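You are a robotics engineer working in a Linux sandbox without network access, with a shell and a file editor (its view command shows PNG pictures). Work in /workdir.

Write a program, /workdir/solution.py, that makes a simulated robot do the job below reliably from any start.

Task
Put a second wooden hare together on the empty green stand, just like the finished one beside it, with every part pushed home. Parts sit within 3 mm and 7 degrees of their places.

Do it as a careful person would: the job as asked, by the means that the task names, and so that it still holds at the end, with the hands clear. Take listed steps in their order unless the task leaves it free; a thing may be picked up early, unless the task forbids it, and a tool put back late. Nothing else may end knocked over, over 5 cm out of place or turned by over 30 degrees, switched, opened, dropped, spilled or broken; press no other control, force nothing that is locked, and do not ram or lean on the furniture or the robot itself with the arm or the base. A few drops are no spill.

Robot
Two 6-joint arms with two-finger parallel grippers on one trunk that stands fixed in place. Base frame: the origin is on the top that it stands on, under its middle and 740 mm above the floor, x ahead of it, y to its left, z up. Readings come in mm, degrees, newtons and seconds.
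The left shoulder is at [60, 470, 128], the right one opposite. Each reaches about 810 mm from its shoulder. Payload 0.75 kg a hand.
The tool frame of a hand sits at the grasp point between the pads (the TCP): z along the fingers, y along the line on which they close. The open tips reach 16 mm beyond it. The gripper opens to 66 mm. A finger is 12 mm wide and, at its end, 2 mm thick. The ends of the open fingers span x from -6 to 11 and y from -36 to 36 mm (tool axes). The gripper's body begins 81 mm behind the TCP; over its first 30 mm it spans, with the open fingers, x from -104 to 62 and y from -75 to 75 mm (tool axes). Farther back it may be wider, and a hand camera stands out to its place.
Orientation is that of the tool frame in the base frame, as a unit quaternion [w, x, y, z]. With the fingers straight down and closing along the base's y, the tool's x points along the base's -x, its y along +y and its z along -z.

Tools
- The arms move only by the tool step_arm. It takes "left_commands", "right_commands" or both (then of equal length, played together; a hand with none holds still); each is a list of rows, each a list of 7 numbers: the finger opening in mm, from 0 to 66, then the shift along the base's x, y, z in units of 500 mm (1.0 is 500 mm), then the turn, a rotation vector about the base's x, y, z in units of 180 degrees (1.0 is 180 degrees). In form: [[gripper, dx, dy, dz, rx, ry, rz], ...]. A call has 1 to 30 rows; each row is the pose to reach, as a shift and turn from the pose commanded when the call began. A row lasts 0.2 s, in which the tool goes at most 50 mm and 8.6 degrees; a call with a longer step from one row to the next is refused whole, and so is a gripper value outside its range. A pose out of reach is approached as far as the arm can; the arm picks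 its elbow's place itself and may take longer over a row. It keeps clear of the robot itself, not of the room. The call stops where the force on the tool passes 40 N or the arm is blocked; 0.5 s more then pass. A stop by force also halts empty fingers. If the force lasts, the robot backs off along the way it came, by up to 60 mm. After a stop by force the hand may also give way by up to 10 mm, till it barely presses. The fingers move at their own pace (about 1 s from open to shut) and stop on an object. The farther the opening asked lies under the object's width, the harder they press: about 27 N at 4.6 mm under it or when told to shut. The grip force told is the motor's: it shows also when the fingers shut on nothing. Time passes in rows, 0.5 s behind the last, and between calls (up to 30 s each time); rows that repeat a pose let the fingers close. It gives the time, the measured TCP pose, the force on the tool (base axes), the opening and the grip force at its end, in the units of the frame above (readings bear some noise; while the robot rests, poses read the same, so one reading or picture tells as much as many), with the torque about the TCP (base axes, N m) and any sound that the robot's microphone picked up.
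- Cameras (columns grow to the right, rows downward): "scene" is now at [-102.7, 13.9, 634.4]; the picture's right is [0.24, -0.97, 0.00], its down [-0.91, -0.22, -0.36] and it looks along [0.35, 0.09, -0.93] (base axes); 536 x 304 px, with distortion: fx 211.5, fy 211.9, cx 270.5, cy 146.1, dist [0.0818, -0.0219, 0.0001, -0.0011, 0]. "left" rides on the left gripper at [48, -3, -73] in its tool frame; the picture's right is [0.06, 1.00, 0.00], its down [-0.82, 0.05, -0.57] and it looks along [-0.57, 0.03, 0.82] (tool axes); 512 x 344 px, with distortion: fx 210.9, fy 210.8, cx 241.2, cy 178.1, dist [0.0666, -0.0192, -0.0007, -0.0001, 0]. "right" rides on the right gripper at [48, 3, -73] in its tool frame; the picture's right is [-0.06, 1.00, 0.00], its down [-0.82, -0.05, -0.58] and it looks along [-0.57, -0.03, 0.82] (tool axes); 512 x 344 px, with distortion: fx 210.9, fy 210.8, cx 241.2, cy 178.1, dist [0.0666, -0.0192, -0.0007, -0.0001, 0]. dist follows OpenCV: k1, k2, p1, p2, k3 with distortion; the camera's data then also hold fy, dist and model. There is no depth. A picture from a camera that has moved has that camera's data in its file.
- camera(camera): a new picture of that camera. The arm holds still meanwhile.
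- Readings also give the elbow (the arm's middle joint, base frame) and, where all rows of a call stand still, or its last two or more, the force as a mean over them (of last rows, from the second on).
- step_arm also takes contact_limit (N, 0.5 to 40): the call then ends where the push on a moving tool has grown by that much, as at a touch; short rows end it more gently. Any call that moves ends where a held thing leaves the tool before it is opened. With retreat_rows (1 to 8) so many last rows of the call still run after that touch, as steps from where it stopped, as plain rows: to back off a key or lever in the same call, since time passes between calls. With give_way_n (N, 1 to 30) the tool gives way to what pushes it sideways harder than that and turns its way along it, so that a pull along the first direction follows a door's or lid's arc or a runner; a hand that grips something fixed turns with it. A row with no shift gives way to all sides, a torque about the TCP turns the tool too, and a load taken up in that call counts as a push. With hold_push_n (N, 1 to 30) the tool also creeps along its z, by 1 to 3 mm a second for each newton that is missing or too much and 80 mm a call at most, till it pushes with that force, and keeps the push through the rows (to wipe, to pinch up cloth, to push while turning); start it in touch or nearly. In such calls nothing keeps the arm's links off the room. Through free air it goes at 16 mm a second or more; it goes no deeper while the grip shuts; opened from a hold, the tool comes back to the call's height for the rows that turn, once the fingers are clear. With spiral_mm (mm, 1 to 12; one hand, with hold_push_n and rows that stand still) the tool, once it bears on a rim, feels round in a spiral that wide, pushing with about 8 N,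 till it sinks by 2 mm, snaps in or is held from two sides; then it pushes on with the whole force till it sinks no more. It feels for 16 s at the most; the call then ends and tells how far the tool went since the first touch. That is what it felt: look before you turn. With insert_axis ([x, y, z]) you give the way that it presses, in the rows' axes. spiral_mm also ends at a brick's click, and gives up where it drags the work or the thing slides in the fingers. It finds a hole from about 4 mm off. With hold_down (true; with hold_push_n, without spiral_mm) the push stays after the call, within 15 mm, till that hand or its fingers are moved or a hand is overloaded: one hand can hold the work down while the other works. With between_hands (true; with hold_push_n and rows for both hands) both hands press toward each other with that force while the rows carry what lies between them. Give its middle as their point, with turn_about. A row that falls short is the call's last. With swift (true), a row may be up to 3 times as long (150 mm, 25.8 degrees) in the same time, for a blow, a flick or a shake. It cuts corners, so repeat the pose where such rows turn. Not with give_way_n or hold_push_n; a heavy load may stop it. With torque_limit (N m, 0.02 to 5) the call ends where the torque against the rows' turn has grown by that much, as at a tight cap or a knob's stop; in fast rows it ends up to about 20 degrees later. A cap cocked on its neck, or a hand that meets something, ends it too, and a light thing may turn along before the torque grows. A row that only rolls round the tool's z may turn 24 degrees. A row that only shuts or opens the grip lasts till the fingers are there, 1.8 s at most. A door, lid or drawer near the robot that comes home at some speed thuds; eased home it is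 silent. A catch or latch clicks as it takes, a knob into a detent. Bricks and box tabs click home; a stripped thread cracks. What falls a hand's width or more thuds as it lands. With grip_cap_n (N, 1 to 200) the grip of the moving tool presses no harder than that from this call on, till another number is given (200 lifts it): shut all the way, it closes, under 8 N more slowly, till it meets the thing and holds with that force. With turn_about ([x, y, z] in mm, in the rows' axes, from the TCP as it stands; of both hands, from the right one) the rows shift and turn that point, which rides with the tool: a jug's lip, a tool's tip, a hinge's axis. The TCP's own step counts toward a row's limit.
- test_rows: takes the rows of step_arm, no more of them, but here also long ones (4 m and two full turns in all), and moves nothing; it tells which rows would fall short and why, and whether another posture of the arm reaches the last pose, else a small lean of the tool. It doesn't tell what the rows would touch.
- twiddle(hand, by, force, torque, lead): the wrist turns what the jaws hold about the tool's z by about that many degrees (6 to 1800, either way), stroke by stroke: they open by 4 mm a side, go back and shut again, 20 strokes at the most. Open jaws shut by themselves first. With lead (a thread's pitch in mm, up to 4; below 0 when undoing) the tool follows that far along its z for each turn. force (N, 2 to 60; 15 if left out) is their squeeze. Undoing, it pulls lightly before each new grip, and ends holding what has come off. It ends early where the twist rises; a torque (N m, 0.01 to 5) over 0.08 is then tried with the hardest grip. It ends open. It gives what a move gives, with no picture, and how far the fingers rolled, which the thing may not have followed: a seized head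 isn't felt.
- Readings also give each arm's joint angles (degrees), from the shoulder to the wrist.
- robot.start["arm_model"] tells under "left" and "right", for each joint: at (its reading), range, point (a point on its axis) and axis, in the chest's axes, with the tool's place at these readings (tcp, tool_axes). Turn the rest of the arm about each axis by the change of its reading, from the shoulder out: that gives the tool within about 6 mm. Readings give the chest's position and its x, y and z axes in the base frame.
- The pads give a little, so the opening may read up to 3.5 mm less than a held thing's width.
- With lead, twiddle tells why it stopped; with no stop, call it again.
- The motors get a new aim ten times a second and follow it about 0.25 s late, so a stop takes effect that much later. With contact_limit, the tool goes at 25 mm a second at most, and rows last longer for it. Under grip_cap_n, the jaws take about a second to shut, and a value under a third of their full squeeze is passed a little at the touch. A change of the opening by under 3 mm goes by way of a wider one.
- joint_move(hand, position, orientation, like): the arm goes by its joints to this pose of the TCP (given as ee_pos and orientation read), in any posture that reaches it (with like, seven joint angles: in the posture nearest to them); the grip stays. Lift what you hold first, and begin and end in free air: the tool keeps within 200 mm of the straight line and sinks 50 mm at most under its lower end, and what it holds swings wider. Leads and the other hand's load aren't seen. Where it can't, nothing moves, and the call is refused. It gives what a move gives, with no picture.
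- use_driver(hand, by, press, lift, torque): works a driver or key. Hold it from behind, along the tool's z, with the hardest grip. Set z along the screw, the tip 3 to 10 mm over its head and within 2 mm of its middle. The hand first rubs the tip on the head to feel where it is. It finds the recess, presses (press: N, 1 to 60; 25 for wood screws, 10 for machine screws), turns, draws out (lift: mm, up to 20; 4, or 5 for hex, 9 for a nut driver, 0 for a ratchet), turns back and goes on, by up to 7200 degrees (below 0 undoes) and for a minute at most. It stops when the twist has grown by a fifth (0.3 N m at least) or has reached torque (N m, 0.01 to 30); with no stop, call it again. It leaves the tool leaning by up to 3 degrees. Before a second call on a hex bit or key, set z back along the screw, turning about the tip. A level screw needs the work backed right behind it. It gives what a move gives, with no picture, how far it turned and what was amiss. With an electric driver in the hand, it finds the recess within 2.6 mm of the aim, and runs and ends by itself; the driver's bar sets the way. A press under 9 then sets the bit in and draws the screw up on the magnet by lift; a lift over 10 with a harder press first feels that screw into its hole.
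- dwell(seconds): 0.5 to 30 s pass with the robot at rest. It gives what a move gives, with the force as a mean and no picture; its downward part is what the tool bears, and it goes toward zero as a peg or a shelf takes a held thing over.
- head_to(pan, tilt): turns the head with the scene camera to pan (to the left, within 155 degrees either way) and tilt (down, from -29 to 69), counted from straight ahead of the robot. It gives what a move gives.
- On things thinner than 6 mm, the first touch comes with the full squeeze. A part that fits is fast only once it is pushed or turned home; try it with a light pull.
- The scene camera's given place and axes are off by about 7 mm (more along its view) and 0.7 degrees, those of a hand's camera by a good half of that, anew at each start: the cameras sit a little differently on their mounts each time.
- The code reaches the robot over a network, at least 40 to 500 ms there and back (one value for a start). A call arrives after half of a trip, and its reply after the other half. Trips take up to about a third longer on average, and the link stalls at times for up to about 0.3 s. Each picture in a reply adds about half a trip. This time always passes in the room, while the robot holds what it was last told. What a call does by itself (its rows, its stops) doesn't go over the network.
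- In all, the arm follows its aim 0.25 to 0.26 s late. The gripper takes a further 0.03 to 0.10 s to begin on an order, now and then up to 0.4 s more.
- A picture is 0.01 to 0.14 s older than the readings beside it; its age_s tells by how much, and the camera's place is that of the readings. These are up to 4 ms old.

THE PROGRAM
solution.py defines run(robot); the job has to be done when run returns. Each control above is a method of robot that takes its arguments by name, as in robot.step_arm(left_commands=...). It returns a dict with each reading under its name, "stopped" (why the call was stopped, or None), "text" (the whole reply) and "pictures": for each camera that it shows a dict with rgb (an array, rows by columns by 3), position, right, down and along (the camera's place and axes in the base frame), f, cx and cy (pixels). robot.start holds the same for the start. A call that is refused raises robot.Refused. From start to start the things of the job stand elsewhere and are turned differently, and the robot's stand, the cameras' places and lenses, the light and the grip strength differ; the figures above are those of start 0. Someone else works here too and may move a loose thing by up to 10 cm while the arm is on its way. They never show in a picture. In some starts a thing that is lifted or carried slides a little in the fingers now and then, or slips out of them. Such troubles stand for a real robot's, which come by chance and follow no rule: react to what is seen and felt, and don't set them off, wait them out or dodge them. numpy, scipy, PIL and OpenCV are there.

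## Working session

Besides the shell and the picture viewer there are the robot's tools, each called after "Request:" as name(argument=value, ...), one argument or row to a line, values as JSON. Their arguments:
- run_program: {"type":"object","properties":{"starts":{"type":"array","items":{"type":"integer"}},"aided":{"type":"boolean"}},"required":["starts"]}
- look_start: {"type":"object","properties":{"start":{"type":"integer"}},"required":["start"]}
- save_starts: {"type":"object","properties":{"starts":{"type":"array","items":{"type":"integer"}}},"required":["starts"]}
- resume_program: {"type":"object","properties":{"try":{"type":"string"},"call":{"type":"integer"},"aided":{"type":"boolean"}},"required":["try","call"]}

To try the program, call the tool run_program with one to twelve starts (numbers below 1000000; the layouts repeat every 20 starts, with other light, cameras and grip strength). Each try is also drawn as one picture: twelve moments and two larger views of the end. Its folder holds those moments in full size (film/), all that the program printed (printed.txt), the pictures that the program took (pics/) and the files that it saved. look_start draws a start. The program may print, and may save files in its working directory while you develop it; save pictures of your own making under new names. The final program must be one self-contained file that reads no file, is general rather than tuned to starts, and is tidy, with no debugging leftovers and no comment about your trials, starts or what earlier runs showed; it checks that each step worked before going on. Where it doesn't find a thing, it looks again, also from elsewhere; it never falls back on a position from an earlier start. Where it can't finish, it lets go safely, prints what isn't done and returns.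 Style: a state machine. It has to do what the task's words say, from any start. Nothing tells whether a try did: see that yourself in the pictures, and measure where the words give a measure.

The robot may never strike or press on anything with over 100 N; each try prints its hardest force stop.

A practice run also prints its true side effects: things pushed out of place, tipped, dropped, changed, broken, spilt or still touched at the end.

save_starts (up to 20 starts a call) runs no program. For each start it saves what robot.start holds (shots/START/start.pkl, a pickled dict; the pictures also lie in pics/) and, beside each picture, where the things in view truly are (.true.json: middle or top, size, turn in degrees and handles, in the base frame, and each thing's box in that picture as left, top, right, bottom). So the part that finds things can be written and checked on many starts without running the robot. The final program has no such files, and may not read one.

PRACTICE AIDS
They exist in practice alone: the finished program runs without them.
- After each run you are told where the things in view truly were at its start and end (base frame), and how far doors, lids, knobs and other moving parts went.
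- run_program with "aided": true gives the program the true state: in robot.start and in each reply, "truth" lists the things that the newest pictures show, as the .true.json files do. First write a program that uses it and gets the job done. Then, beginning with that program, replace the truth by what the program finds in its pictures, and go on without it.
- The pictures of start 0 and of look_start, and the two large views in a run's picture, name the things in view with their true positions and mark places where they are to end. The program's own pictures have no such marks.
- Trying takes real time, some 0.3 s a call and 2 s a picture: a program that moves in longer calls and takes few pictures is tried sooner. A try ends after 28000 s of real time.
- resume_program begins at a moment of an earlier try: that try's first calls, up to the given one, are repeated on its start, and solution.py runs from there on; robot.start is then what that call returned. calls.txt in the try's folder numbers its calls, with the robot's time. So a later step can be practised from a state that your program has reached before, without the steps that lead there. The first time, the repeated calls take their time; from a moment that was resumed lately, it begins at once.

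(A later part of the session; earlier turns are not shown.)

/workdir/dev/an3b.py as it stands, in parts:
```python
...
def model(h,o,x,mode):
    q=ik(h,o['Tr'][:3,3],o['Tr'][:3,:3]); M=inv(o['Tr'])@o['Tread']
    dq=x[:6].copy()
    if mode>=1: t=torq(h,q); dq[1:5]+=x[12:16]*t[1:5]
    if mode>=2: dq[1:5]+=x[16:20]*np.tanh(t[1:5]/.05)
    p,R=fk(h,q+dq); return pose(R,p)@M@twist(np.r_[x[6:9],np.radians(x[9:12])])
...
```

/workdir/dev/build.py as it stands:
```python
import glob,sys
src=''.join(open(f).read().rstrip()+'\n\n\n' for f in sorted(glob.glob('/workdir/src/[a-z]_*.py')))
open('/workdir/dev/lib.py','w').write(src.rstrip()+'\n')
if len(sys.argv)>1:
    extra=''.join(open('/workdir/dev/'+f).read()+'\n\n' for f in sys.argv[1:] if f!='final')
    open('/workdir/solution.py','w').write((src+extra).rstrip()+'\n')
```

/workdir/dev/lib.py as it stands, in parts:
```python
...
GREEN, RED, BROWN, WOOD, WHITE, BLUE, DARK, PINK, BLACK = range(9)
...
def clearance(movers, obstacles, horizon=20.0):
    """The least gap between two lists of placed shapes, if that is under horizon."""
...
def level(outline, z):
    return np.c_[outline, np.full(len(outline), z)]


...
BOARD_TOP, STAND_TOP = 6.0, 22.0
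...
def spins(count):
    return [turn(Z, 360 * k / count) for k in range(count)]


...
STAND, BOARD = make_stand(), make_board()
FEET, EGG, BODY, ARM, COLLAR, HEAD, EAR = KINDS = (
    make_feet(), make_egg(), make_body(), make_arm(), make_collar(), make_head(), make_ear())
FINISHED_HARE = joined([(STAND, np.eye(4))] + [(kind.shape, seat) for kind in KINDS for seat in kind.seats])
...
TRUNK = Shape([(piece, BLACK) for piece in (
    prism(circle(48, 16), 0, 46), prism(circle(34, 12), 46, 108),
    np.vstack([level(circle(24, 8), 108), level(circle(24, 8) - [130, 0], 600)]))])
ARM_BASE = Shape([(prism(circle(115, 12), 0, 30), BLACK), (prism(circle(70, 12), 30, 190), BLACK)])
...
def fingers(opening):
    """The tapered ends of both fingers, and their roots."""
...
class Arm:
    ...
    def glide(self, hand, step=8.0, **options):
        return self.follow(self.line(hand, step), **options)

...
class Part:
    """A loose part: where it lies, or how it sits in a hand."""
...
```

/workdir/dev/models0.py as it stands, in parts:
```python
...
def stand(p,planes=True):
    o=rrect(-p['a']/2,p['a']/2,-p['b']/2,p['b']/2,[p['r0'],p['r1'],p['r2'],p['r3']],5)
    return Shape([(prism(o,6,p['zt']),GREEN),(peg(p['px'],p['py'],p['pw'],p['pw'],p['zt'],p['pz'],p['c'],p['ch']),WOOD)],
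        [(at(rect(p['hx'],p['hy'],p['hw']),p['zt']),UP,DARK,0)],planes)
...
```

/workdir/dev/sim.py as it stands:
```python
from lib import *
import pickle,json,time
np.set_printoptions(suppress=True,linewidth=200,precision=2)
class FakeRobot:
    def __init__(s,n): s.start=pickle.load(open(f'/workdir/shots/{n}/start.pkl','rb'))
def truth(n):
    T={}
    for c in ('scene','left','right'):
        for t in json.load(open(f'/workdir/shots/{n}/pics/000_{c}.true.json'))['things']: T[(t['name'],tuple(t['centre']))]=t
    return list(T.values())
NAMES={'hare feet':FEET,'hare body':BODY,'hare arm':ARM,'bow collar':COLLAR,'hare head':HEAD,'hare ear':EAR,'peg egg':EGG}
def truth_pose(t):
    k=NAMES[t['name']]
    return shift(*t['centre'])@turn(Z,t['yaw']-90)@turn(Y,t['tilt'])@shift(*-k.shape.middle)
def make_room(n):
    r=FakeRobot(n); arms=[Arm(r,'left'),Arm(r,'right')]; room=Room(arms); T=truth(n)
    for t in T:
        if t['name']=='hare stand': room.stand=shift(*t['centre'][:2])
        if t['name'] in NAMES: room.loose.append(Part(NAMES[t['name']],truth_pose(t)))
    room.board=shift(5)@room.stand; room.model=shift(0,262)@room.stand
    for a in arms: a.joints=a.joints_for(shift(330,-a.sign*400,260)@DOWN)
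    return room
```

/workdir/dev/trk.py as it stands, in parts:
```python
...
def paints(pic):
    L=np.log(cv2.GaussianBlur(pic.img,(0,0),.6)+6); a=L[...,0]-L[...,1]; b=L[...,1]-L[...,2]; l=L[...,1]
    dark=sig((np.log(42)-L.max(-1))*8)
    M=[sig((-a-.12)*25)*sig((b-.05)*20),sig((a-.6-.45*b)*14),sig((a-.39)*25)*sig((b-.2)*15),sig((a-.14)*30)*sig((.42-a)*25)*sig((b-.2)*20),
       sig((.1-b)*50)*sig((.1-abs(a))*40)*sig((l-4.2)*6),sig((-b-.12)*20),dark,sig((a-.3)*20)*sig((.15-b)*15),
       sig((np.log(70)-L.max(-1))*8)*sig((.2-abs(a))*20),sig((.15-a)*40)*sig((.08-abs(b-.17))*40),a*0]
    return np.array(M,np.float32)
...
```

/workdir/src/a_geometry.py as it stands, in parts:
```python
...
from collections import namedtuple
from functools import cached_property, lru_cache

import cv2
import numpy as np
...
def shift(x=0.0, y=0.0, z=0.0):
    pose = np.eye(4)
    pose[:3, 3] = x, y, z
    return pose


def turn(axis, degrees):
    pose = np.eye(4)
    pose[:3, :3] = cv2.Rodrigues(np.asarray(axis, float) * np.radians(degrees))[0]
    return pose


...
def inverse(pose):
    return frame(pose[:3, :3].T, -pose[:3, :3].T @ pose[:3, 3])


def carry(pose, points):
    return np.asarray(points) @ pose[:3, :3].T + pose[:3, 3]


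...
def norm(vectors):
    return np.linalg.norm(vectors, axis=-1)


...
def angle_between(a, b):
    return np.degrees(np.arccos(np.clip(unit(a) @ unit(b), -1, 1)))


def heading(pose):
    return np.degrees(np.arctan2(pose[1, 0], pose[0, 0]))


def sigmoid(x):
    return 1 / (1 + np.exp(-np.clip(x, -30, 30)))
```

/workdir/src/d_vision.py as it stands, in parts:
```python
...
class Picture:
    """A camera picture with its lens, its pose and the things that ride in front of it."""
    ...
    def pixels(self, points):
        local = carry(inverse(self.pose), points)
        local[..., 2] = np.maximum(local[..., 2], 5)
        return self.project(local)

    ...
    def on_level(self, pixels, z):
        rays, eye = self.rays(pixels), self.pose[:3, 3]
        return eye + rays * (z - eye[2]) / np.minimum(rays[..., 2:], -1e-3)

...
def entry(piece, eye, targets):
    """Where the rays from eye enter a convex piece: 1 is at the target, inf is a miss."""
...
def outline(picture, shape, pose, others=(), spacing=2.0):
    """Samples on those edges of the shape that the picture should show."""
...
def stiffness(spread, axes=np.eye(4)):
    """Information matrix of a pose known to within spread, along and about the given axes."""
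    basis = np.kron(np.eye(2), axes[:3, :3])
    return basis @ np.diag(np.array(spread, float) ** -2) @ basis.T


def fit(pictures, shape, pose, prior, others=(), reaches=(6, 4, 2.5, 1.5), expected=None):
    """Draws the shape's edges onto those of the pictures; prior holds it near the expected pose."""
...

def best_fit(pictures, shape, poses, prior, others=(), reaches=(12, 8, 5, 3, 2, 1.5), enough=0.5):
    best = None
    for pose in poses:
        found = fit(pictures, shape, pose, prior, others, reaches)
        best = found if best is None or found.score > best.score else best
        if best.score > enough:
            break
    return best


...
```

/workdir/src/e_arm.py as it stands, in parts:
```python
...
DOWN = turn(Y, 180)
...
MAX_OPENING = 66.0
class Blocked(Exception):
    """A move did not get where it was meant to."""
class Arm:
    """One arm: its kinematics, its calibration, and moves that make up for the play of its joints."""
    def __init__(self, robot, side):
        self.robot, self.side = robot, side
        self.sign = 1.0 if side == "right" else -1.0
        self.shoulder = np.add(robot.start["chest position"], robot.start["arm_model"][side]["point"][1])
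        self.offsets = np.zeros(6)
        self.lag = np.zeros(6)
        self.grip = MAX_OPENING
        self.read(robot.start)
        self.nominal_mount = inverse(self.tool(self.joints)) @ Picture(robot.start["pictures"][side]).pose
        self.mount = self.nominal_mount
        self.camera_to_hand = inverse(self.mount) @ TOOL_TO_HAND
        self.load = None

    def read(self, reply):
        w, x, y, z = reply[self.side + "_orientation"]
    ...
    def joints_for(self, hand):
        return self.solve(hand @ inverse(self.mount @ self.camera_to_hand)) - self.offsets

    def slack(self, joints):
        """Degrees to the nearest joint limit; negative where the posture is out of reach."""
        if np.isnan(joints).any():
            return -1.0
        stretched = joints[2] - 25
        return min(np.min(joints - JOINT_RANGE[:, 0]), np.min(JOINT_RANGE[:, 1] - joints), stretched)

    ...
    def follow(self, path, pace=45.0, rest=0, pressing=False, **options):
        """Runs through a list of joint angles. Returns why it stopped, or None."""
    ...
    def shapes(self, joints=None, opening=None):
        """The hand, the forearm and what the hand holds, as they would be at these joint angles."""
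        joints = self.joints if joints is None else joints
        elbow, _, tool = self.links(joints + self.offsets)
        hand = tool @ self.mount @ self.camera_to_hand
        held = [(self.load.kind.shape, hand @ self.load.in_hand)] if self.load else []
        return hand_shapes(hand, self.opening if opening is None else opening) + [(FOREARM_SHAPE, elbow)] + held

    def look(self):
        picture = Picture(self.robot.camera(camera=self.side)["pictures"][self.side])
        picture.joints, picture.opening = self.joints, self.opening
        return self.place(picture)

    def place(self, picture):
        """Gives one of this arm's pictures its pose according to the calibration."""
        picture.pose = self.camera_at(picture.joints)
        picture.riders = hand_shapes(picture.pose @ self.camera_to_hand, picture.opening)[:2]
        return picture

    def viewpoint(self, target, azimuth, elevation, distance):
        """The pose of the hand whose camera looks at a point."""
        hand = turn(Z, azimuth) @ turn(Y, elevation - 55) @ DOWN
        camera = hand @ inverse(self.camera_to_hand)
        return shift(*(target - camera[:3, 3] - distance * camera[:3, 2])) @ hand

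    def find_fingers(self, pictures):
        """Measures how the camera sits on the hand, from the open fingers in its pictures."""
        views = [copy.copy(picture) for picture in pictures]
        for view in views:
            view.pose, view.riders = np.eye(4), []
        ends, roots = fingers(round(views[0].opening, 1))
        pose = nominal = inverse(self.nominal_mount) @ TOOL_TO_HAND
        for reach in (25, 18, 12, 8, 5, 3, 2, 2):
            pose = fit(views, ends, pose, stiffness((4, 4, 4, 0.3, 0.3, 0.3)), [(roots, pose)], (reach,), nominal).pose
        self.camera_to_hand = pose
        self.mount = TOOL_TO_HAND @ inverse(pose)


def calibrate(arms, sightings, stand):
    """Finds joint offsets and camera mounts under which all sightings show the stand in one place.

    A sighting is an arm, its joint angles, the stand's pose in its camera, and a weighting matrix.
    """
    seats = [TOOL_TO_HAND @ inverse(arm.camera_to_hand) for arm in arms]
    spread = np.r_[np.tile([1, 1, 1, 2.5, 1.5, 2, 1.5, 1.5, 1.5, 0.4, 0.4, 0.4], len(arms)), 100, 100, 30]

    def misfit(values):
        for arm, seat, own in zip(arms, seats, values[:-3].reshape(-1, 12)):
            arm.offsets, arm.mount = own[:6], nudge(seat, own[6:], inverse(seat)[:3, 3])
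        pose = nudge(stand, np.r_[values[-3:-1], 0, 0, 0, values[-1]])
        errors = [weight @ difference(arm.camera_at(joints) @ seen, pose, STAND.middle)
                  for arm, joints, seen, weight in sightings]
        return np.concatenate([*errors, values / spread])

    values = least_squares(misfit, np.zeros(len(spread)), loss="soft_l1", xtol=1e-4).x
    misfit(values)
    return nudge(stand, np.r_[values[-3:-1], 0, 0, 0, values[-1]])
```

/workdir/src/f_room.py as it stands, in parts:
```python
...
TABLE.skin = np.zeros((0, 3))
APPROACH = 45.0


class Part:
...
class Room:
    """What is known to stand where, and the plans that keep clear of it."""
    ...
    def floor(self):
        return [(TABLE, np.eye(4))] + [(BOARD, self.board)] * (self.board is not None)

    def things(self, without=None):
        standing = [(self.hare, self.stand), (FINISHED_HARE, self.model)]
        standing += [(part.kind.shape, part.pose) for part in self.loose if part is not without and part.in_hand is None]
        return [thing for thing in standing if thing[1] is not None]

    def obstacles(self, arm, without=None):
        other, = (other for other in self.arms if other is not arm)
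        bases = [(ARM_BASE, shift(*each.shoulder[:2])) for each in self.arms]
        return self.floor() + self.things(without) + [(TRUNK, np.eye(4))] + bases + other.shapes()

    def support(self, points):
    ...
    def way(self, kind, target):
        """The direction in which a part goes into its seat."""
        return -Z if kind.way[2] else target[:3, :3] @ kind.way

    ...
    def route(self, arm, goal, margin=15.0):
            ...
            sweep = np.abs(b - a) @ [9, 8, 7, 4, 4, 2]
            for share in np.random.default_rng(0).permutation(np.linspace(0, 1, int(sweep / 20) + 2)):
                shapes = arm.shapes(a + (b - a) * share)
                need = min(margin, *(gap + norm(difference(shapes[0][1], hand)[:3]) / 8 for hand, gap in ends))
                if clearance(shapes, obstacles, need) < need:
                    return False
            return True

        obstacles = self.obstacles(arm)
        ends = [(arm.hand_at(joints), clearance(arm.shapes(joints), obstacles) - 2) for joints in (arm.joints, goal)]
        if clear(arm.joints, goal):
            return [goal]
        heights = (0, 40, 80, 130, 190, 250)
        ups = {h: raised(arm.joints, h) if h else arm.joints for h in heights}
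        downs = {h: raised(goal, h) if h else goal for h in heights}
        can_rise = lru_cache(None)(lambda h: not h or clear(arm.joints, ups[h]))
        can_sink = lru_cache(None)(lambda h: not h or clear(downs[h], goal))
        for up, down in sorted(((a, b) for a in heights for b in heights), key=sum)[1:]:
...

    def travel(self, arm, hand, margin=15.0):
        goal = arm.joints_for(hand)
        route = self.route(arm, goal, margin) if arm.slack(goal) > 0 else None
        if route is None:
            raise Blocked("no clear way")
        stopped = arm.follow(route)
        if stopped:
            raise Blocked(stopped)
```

View /workdir/v/a.png

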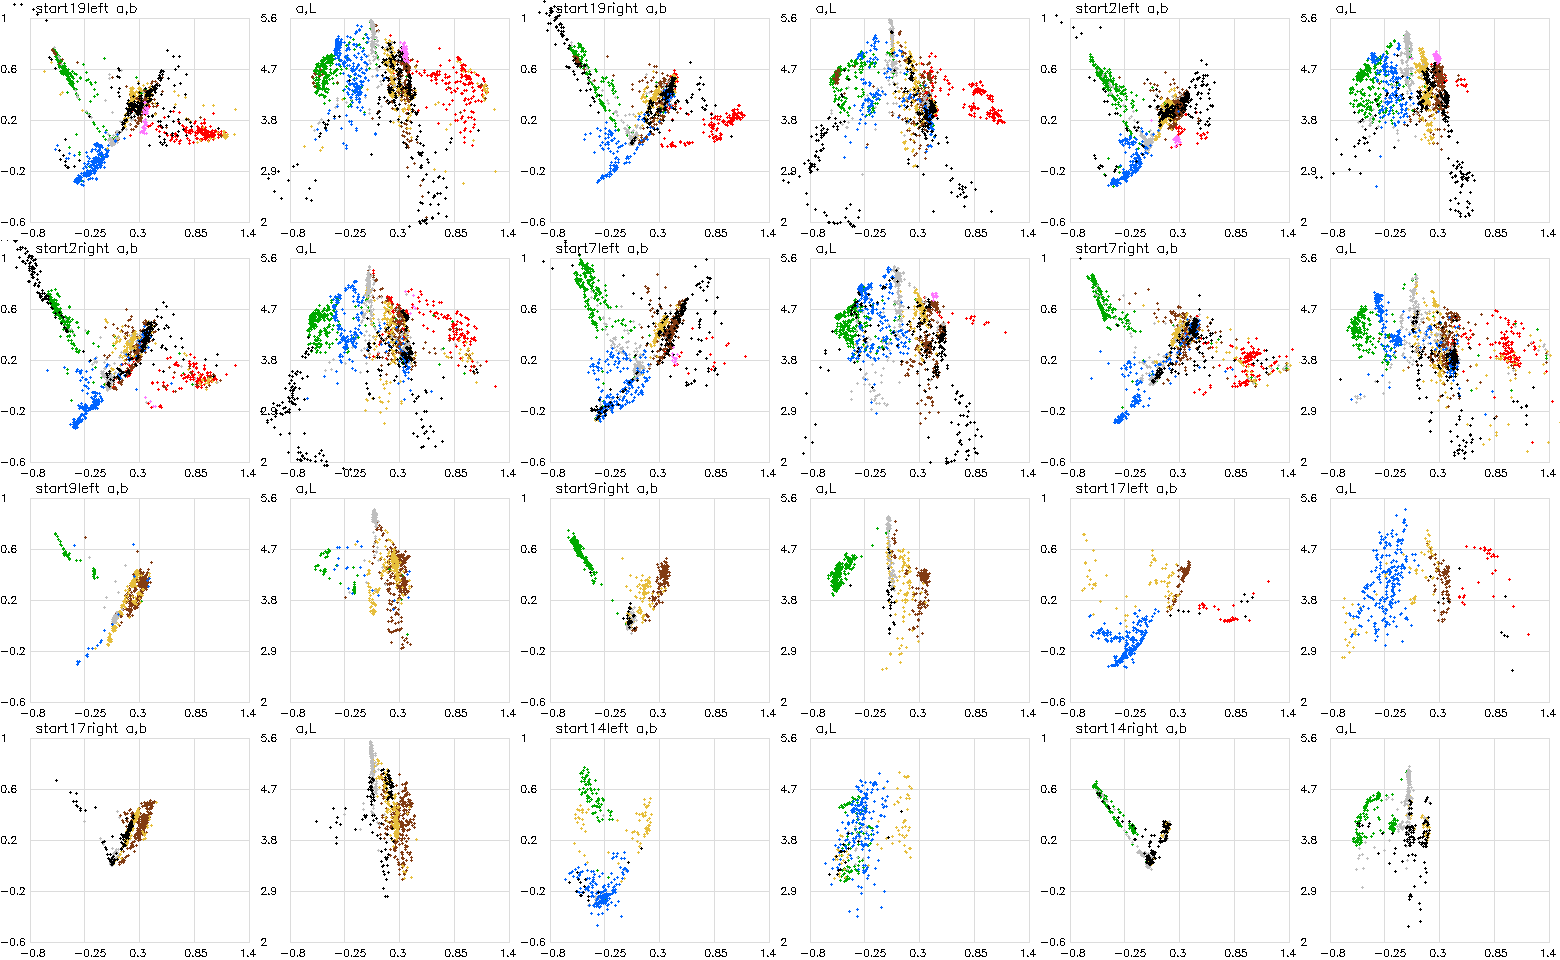

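```bash
cd /workdir/dev; python - <<'E'
from sim import *
for n in range(20):
    print(n,[(t['name'].split()[-1],t['centre'][2],t['tilt']) for t in truth(n) if t['name'] in NAMES and t['tilt']>1], {t['name'] for t in truth(n) if t['name'] not in NAMES}-{'finished wooden hare','hare stand','project board'})
r=FakeRobot(0).start; print([k for k in r]); print(r['pictures']['scene'].keys())
E
python - <<'E'
import cv2,numpy as np
ims=[cv2.resize(cv2.imread(f'/workdir/shots/{n}/pics/000_scene.png'),(402,228),interpolation=cv2.INTER_AREA) for n in range(20)]
cv2.imwrite('/workdir/v/a.png',np.vstack([np.hstack(ims[i:i+4]) for i in range(0,20,4)]))
E
```

```text
0 [('body', 27.0, 96), ('head', 20.0, 15)] set()
1 [('body', 22.0, 90)] set()
2 [] set()
3 [('feet', 10.0, 10), ('body', 28.0, 96), ('arm', 9.0, 89), ('head', 20.0, 14)] set()
4 [('feet', 10.0, 12), ('head', 21.0, 28)] set()
5 [('body', 22.0, 90), ('arm', 9.0, 89)] set()
6 [('feet', 8.0, 7), ('arm', 9.0, 89)] set()
7 [] {'egg-shaped soap'}
8 [('arm', 9.0, 89), ('collar', 9.0, 18)] set()
9 [('head', 20.0, 20)] set()
10 [('feet', 8.0, 9), ('body', 28.0, 96)] set()
11 [('feet', 8.0, 7)] set()
12 [('body', 28.0, 96)] set()
13 [('feet', 8.0, 8), ('collar', 8.0, 13)] set()
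14 [] set()
15 [] set()
16 [('feet', 9.0, 11), ('body', 22.0, 90), ('arm', 11.0, 90)] set()
17 [('feet', 9.0, 8)] set()
18 [('arm', 11.0, 90), ('collar', 9.0, 18), ('egg', 13.0, 86)] set()
19 [('feet', 8.0, 6)] set()
['stopped', 'text', 'time', 'left_ee_pos', 'left_orientation', 'left_force', 'left_moment', 'left_gripper_width', 'left_gripper_force', 'left_joint angles', 'left_elbow', 'right_ee_pos', 'right_orientation', 'right_force', 'right_moment', 'right_gripper_width', 'right_gripper_force', 'right_joint angles', 'right_elbow', 'chest position', 'chest axes', 'head pan, tilt', 'pictures', 'arm_model']
dict_keys(['position', 'right', 'down', 'along', 'f', 'cx', 'cy', 'fy', 'dist', 'model', 'age_s', 'rgb'])
```

View /workdir/v/a.png

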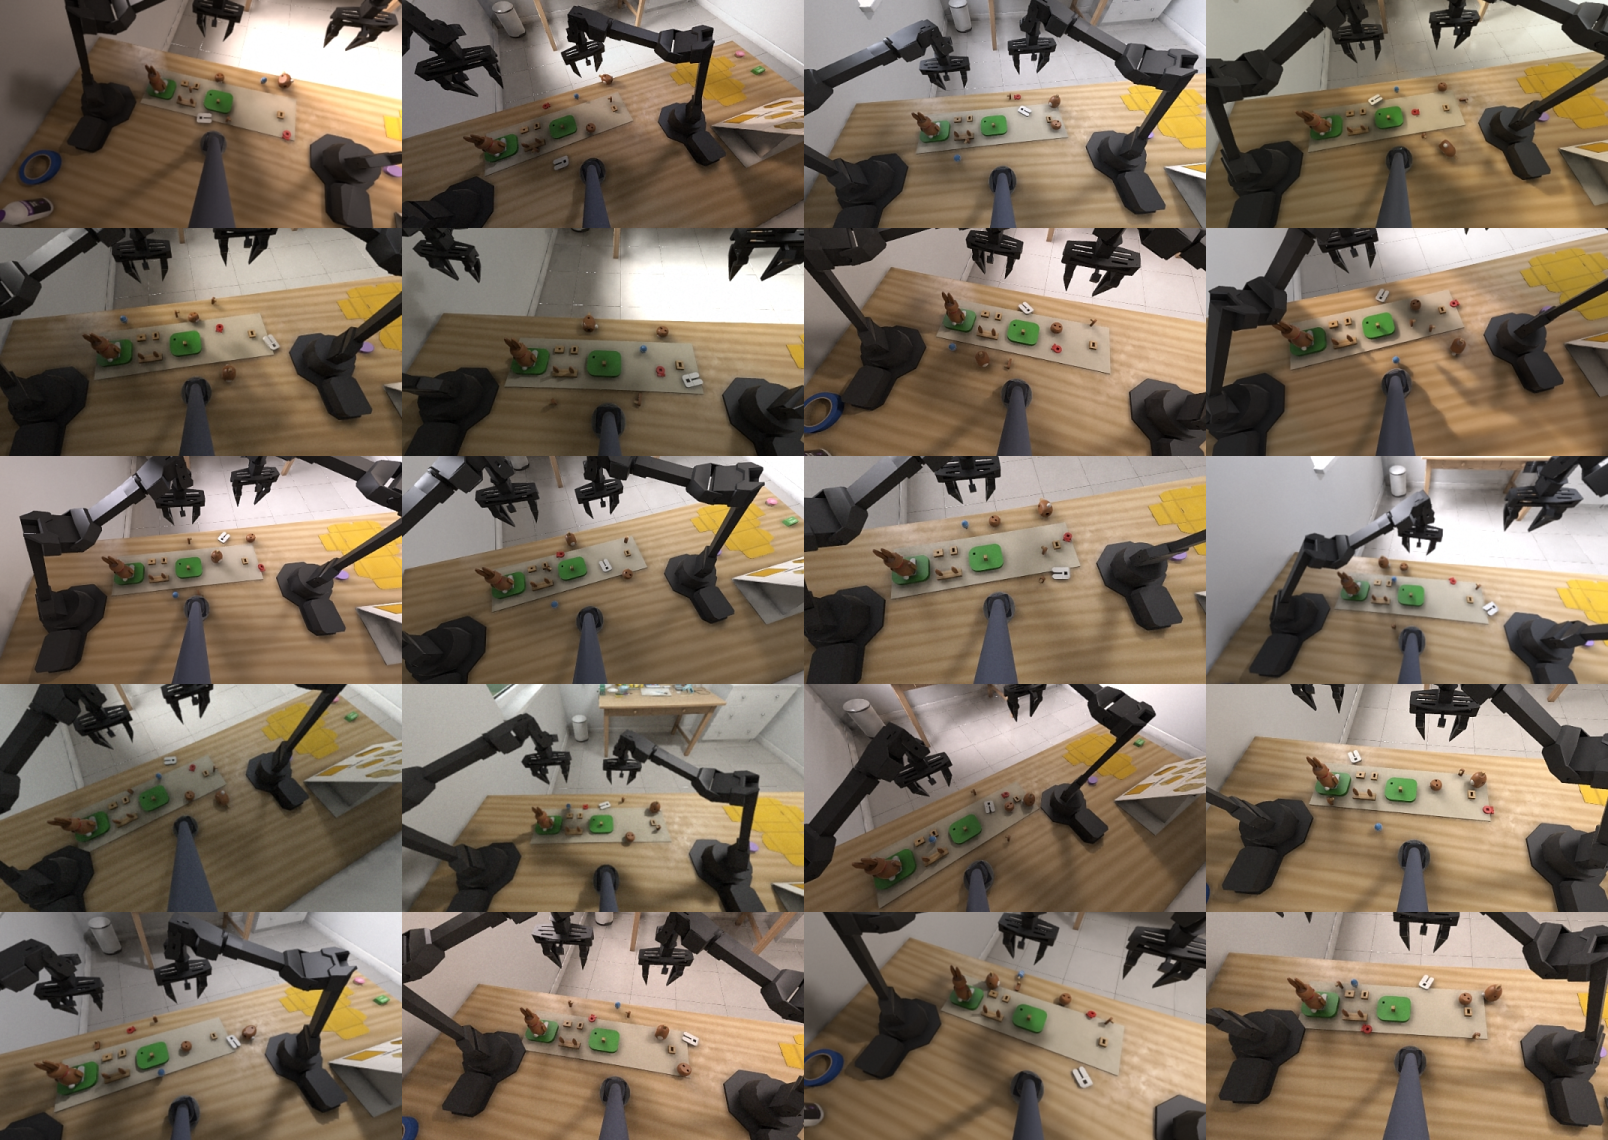

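```bash
cd /workdir; python - <<'E'
import re
p='src/d_vision.py'; s=open(p).read()
i=s.index('\n\n\n\ndef best_fit')
s=s[:i]+'''

def best_fit(pictures, shape, poses, prior, others=(), reaches=(6, 4, 2.5, 1.5, 1.5)):
    return max((fit(pictures, shape, pose, prior, others, reaches) for pose in poses), key=evidence)


def evidence(found):
    """Edges that were found count for a fit, and edges that are missing against it."""
    return found.count * (found.score - 0.25)


def grid(reach, step):
    """Level offsets within reach."""
    steps = np.arange(-(reach // step), reach // step + 1) * step
    offsets = level(np.stack(np.meshgrid(steps, steps), -1).reshape(-1, 2), 0)
    return offsets[norm(offsets) <= reach]


def slide(pictures, shape, pose, offsets, others=(), band=2.0):
    """Shifts a pose to where the paints change across its outline as they should. Returns merit and pose."""
    middle = carry(pose, shape.middle)
    merit = np.zeros(len(offsets))
    for picture in pictures:
        edges = outline(picture, shape, pose, others, 3.0)
        moves = picture.pixels(middle + offsets) - picture.pixels(middle)
        depth = max(1.2, band * picture.focus[0] / norm(middle - picture.pose[:3, 3]))
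        for side in (1, -1):
            where = edges.pixels - side * depth * edges.normals + moves[:, None]
            u, v = where.round().clip(0, picture.size - 1).astype(int).transpose(2, 0, 1)
            merit += side * picture.paints[edges.inner, v, u].sum(1)
        merit -= 0.25 * len(edges.inner)
    return merit.max(), shift(*offsets[merit.argmax()]) @ pose
'''
open(p,'w').write(s)

p='src/e_arm.py'; s=open(p).read()
i=s.index('    def viewpoint'); j=s.index('    def find_fingers')
s=s[:i]+'''    def viewpoint(self, target, azimuth, elevation, distance):
        """The pose of the hand whose camera looks at a point, just clear of the fingers."""
        hand = turn(Z, azimuth) @ turn(Y, elevation - 63) @ DOWN
        eye = target - distance * (turn(Z, azimuth) @ turn(Y, elevation))[:3, 0]
        return shift(*(eye - (hand @ inverse(self.camera_to_hand))[:3, 3])) @ hand

'''+s[j:]
s=s.replace("        self.load = None\n\n    def read","        self.rest = self.joints_for(shift(330, -430 * self.sign, 270) @ DOWN)\n        self.load = None\n\n    def read")
s=s.replace("len(arms)), 100, 100, 30]","len(arms)), 10, 10, 3]")
open(p,'w').write(s)

p='src/f_room.py'; s=open(p).read()
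s=s.replace('''    def obstacles(self, arm, without=None):
        other, = (other for other in self.arms if other is not arm)
        bases = [(ARM_BASE, shift(*each.shoulder[:2])) for each in self.arms]
        return self.floor() + self.things(without) + [(TRUNK, np.eye(4))] + bases + other.shapes()
''','''    def other(self, arm):
        return self.arms[self.arms[0] is arm]

    def fixtures(self):
        return [(TRUNK, np.eye(4))] + [(ARM_BASE, shift(*arm.shoulder[:2])) for arm in self.arms]

    def obstacles(self, arm, without=None):
        """All that an arm must keep clear of while the other one rests."""
        other = self.other(arm)
        return self.floor() + self.things(without) + self.fixtures() + other.shapes(other.rest, MAX_OPENING)
''')
s=s.replace('''        obstacles = self.obstacles(arm)
        ends =''','''        obstacles = self.floor() + self.things() + self.fixtures() + self.other(arm).shapes()
        ends =''')
i=s.index('    def travel')
s=s[:i]+'''    def go(self, arm, goal, margin):
        route = self.route(arm, goal, margin) if arm.slack(goal) > 0 else None
        if route is None:
            raise Blocked("no clear way")
        stopped = arm.follow(route)
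        if stopped:
            raise Blocked(stopped)

    def park(self, arm):
        if np.abs(arm.joints - arm.rest).max() > 4:
            self.go(arm, arm.rest, 30)

    def travel(self, arm, hand, margin=15.0):
        self.park(self.other(arm))
        self.go(arm, arm.joints_for(hand), margin)

    def hidden(self, point, eye, without=None):
        """Whether something stands between an eye and a point."""
        for shape, pose in self.things(without) + self.fixtures():
            back = inverse(pose)
            if any(entry(piece, carry(back, eye), carry(back, [point]))[0] < 0.9 for piece in shape.pieces):
                return True
        return False

    def lookouts(self, point, earlier=(), without=None, distance=140):
        """Arms and hand poses for a close look at a point: first those that add most to earlier pictures."""
        options = []
        for arm, azimuth, (elevation, extra) in product(self.arms, range(0, 360, 30), LOOKOUTS):
            hand = arm.viewpoint(point, azimuth, elevation, distance + extra)
            joints, eye = arm.joints_for(hand), carry(hand, inverse(arm.camera_to_hand)[:3, 3])
            if arm.load is None and arm.slack(joints) > 5:
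                apart = min([angle_between(eye - point, picture.pose[:3, 3] - point) for picture in earlier] + [70])
                cost = extra / 30 + abs(elevation - 45) / 25 - apart / 12 + np.abs(joints - arm.joints).max() / 120
                options.append((cost, arm, hand, joints, eye))
        for _, arm, hand, joints, eye in sorted(options, key=lambda option: option[0]):
            clear = clearance(arm.shapes(joints, MAX_OPENING), self.obstacles(arm), 22) >= 22
            if clear and not self.hidden(point, eye, without):
                yield arm, hand
'''
s=s.replace("APPROACH = 45.0\n","APPROACH = 45.0\nLOOKOUTS = (45, 0), (60, 10), (45, 40), (60, 50), (75, 40), (60, 110), (80, 120)\n")
open(p,'w').write(s)
p='src/a_geometry.py'; s=open(p).read()
s=s.replace("from functools import cached_property, lru_cache\n","from functools import cached_property, lru_cache\nfrom itertools import product\n")
open(p,'w').write(s)
E
cat > src/g_finder.py <<'E'
# ---------------------------------------------------------------- finding things

ON_TABLE = (20, 20, 1, 0.3, 0.3, 20)
# Views of the stand for the right arm, mirrored for the left: shift of the aim, azimuth, elevation, distance.
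SURVEY = (((0, 0), 60, 65, 270), ((0, 0), 10, 60, 230), ((20, -130), 0, 75, 290), ((0, -120), 90, 65, 280),
          ((0, 0), 90, 88, 240), ((0, 0), 130, 50, 250), ((40, -40), 185, 65, 260), ((30, -130), 180, 80, 280))


class Finder:
    """Takes the pictures and keeps the room's knowledge up to date."""

    def __init__(self, robot, room):
        self.robot, self.room = robot, room

    def overview(self, pan=0):
        """A picture from the head, with both arms out of the way."""
        for arm in self.room.arms:
            self.room.park(arm)
        self.robot.head_to(pan=pan, tilt=68)
        picture = Picture(self.robot.camera(camera="scene")["pictures"]["scene"])
        picture.riders = [shape for arm in self.room.arms for shape in arm.shapes()] + self.room.fixtures()
        return picture

    def find_stands(self, picture):
        """Finds the empty stand and the finished hare roughly. Returns whether it did."""
        count, labels, stats, centres = cv2.connectedComponentsWithStats(np.uint8(picture.paints[GREEN] > 0.5))
        places = [picture.on_level(centres[k], STAND_TOP) for k in range(1, count) if stats[k, cv2.CC_STAT_AREA] > 60]
        places = [place for place in places if norm(place) < 800]
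        found = []
        for shape, reach in ((STAND, 20), (FINISHED_HARE, 60)):
            poses = [shift(*place[:2]) @ spin for place in places for spin in spins(24)]
            ranked = sorted((slide([picture], shape, pose, grid(reach, 4), band=6) for pose in poses),
                            key=lambda result: -result[0])
            if not ranked or ranked[0][0] < 0:
                return False
            found.append(best_fit([picture], shape, [pose for _, pose in ranked[:4]],
                                  stiffness((9, 9, 6, 0.7, 0.7, 9)), reaches=(3, 2, 1.5)).pose)
            places = [place for place in places if norm((place - found[0][:3, 3])[:2]) > 70]
        self.room.stand, self.room.model = map(levelled, found)
        self.room.board = self.room.stand @ shift(5)
        return True

    def calibrate(self):
        """Looks at the stand from many sides with each hand. Returns the pictures, or None if it saw too little."""
        room, sightings, taken = self.room, [], []
        first_guess = room.stand
        for arm in room.arms:
            arm.find_fingers([arm.look()])
            own = []
            for (dx, dy), azimuth, elevation, distance in SURVEY:
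                target = room.stand[:3, 3] + [dx, dy * arm.sign, 10]
                try:
                    room.travel(arm, arm.viewpoint(target, azimuth * arm.sign, elevation, distance), 35)
                except Blocked:
                    continue
                picture, others = arm.look(), [(FINISHED_HARE, room.model)]
                own.append(picture)
                pose = slide([picture], STAND, room.stand, grid(60, 4), others, 7)[1]
                found = fit([picture], STAND, pose, stiffness((15, 15, 15, 4, 4, 4)), others, (10, 7, 5, 3, 2, 1.5, 1.5))
                if found.score > 0.35 and found.count > 80:
                    scatter = 2 * np.linalg.inv(found.information + stiffness([50] * 6)) + np.diag([0.3] * 3 + [0.15] * 3) ** 2
                    sightings.append((arm, picture.joints, inverse(picture.pose) @ found.pose,
                                      np.linalg.cholesky(np.linalg.inv(scatter)).T))
                    room.stand = calibrate(room.arms, sightings, first_guess)
            if sum(sighting[0] is arm for sighting in sightings) < 4:
                return None
            arm.find_fingers(own)
            room.stand = calibrate(room.arms, sightings, first_guess)
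            taken += [(arm, picture) for picture in own]
        pictures = [arm.place(picture) for arm, picture in taken]
        correction = room.stand @ inverse(first_guess)
        room.model = self.measure(pictures, FINISHED_HARE, correction @ room.model).pose
        room.board = self.measure(pictures, BOARD, correction @ room.board).pose
        return pictures

    def measure(self, pictures, shape, pose, reach=24):
        """Fits one of the big things that stand level on the table."""
        others = [thing for thing in self.room.things() if thing[0] is not shape]
        pose = slide(pictures, shape, pose, grid(reach, 3), others, 4)[1]
        found = fit(pictures, shape, pose, stiffness(ON_TABLE), others, (8, 5, 3, 2, 1.5))
        return found._replace(pose=levelled(found.pose))

    def look_at(self, point, earlier=(), without=None, distance=140):
        """A close picture of a point from a side that adds to the earlier ones, or None."""
        for arm, hand in islice(self.room.lookouts(point, earlier, without, distance), 5):
            try:
                arm.grip = MAX_OPENING
                self.room.travel(arm, hand, 20)
                return arm.look()
            except Blocked:
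                continue
        return None
E
python - <<'E'
p='/workdir/src/a_geometry.py'; s=open(p).read()
s=s.replace("import product","import islice, product")
s=s.replace("def sigmoid(x):",'''def levelled(pose):
    return shift(*pose[:2, 3]) @ turn(Z, heading(pose))


def sigmoid(x):''')
open(p,'w').write(s)
E
cd dev; cat > t3.py <<'E'
from sim import *
for n in range(20):
    r=FakeRobot(n); arms=[Arm(r,'left'),Arm(r,'right')]; room=Room(arms); f=Finder(r,room)
    p=Picture(r.start['pictures']['scene']); t=time.time(); ok=f.find_stands(p)
    T={t['name']:t['centre'] for t in truth(n)}
    print(n,ok,round(time.time()-t,1),*((room.stand[:2,3]-T['hare stand'][:2],round(heading(room.stand),1),room.model[:2,3]-T['finished wooden hare'][:2],round(heading(room.model),1)) if ok and 'hare stand' in T else ()))
E
python build.py; python t3.py
```

```text
0 True 0.7 [-2.76 -2.26] -1.1 [ 1.87 -6.5 ] -1.3
1 True 0.8 [ -3.23 -10.78] 0.3 [ -2.02 -11.04] -0.7
2 True 0.7 [15.25 -4.84] 0.0 [17.18 -4.29] -0.6
3 True 0.8 [-10.66  10.7 ] -0.0 [-6.54 14.98] -1.6
4 True 0.8 [-4.77  0.48] 0.4 [-4.51  0.88] 0.0
5 True 0.8
6 True 0.7 [4.46 6.5 ] -0.1 [5.49 7.5 ] -0.2
7 True 0.9 [-18.63   5.49] -0.2 [-18.39   5.19] 0.5
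8 True 0.7 [-5.91  9.26] 0.1 [-5.99 10.34] 0.1
9 True 0.8 [2.79 6.31] -0.1 [5.96 7.39] -0.1
10 True 0.9 [3.8 3.3] 1.5 [-1.54  4.32] 1.0
11 True 0.7 [0.55 4.73] 0.1 [2.26 3.75] 0.4
12 True 0.8 [-0.26 -3.14] 1.4 [-3.17 -6.58] -0.0
13 True 0.7 [  8.83 -11.49] 0.5 [14.11 -9.68] -1.2
14 True 0.8 [7.4  5.67] -0.7 [9.95 7.83] 0.2
15 True 0.8 [-0.25 -1.42] -0.4 [0.99 0.5 ] 0.1
16 True 0.8 [ 7.86 12.17] 0.3 [ 6.09 14.63] 0.2
17 True 0.8 [11.41 -1.57] 0.5 [10.66 -2.21] -0.2
18 True 0.8 [-4.4  -8.97] -0.7 [-0.08 -5.76] -0.7
19 True 0.8 [-3.01  6.25] -0.3 [-2.75  6.76] -0.2
```

```bash
cd /workdir/dev; cat > hooks.py <<'E'
# ================= dev hooks
import pickle, time, traceback
np.set_printoptions(suppress=True,linewidth=220,precision=2)
LOG=open('log.txt','w'); SAVED=[]; NCALL=[0]; FITS=[]; EXTRA={}; T0=time.process_time()
def log(*a): print(f'[{NCALL[0]}]',*a,file=LOG,flush=True)
def pstr(T): return f'{np.round(T[:3,3],1)} h{heading(T):.1f} t{angle_between(T[:3,2],Z):.1f}'
class Spy:
    def __init__(s,robot): s._r=robot; s.start=robot.start; s.Refused=robot.Refused; s.truth=None
    def __getattr__(s,name):
        def f(**k):
            r=getattr(s._r,name)(**k); NCALL[0]+=1
            if r.get('stopped'): log('   STOPPED',r['stopped'])
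            if any(w in r.get('text','') for w in ('sound','click','thud','heard')): log('   SOUND',r['text'][-120:].replace('\n','|'))
            if name=='camera': s.truth=r.get('truth'); s.camera_name=k['camera']
            return r
        return f
_init=Picture.__init__
def init(self,data,*a,**k):
    _init(self,data,*a,**k); self.index=len(SAVED); self.call=NCALL[0]; self.truth=SPY[0].truth if SPY else None
    self.side=getattr(SPY[0],'camera_name','start'); self.raw=data['rgb']; SAVED.append(self.__dict__)
Picture.__init__=init
SPY=[]
NAMES={'hare feet':FEET,'hare body':BODY,'hare arm':ARM,'bow collar':COLLAR,'hare head':HEAD,'hare ear':EAR,'peg egg':EGG}
def dump(room):
    pics=[dict(rgb=d['raw'],focus=d['focus'],centre=d['centre'],lens=d['lens'],joints=d.get('joints'),opening=d.get('opening'),side=d['side'],call=d['call'],pose=d['pose'],truth=d['truth'],
               hand=d['riders'][0][1] if 'joints' in d else None) for d in SAVED]
    pickle.dump(dict(pics=pics,fits=FITS,cal={a.side:(a.offsets,a.mount,a.camera_to_hand) for a in room.arms},board=room.board,stand=room.stand,model=room.model,**EXTRA),open('dump.pkl','wb'))
    log('cpu',time.process_time()-T0)
E
cat > x2.py <<'E'
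def run(robot):
    robot=Spy(robot); SPY.append(robot)
    room=Room([Arm(robot,'left'),Arm(robot,'right')]); finder=Finder(robot,room)
    try:
        for a in room.arms: a.glide(shift(z=280-a.hand[2,3])@a.hand,40)
        p=finder.overview(); log('stands',finder.find_stands(p),pstr(room.stand))
        T={(t['name'],tuple(t['centre'])):t for t in robot.start['truth']+robot.truth}; EXTRA['truth']=list(T.values())
        pics=finder.calibrate(); EXTRA['survey']=[q.index for q in pics]; EXTRA['overview']=p.index
        log('stand',pstr(room.stand),'model',pstr(room.model),'board',pstr(room.board),[t['centre'] for t in T.values() if t['name']=='hare stand'])
        for t in T.values():
            if t['name'] in NAMES:
                k=NAMES[t['name']]; room.loose.append(Part(k,shift(*t['centre'])@turn(Z,t['yaw']-90)@shift(*-k.shape.middle)))
        EXTRA['close']=[]
        for part in sorted(room.loose,key=lambda p:p.middle[1]):
            seen=[]
            for k in range(3):
                q=finder.look_at(part.middle,seen,part)
                if q: seen.append(q)
            EXTRA['close'].append((part.kind.name,part.middle,[q.index for q in seen])); log(part.kind.name,part.middle,[(q.side,q.index) for q in seen])
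    except Exception: log(traceback.format_exc()); print(traceback.format_exc()[-300:])
    finally: dump(room)
E
python build.py hooks.py x2.py
```

```text
(no output)
```

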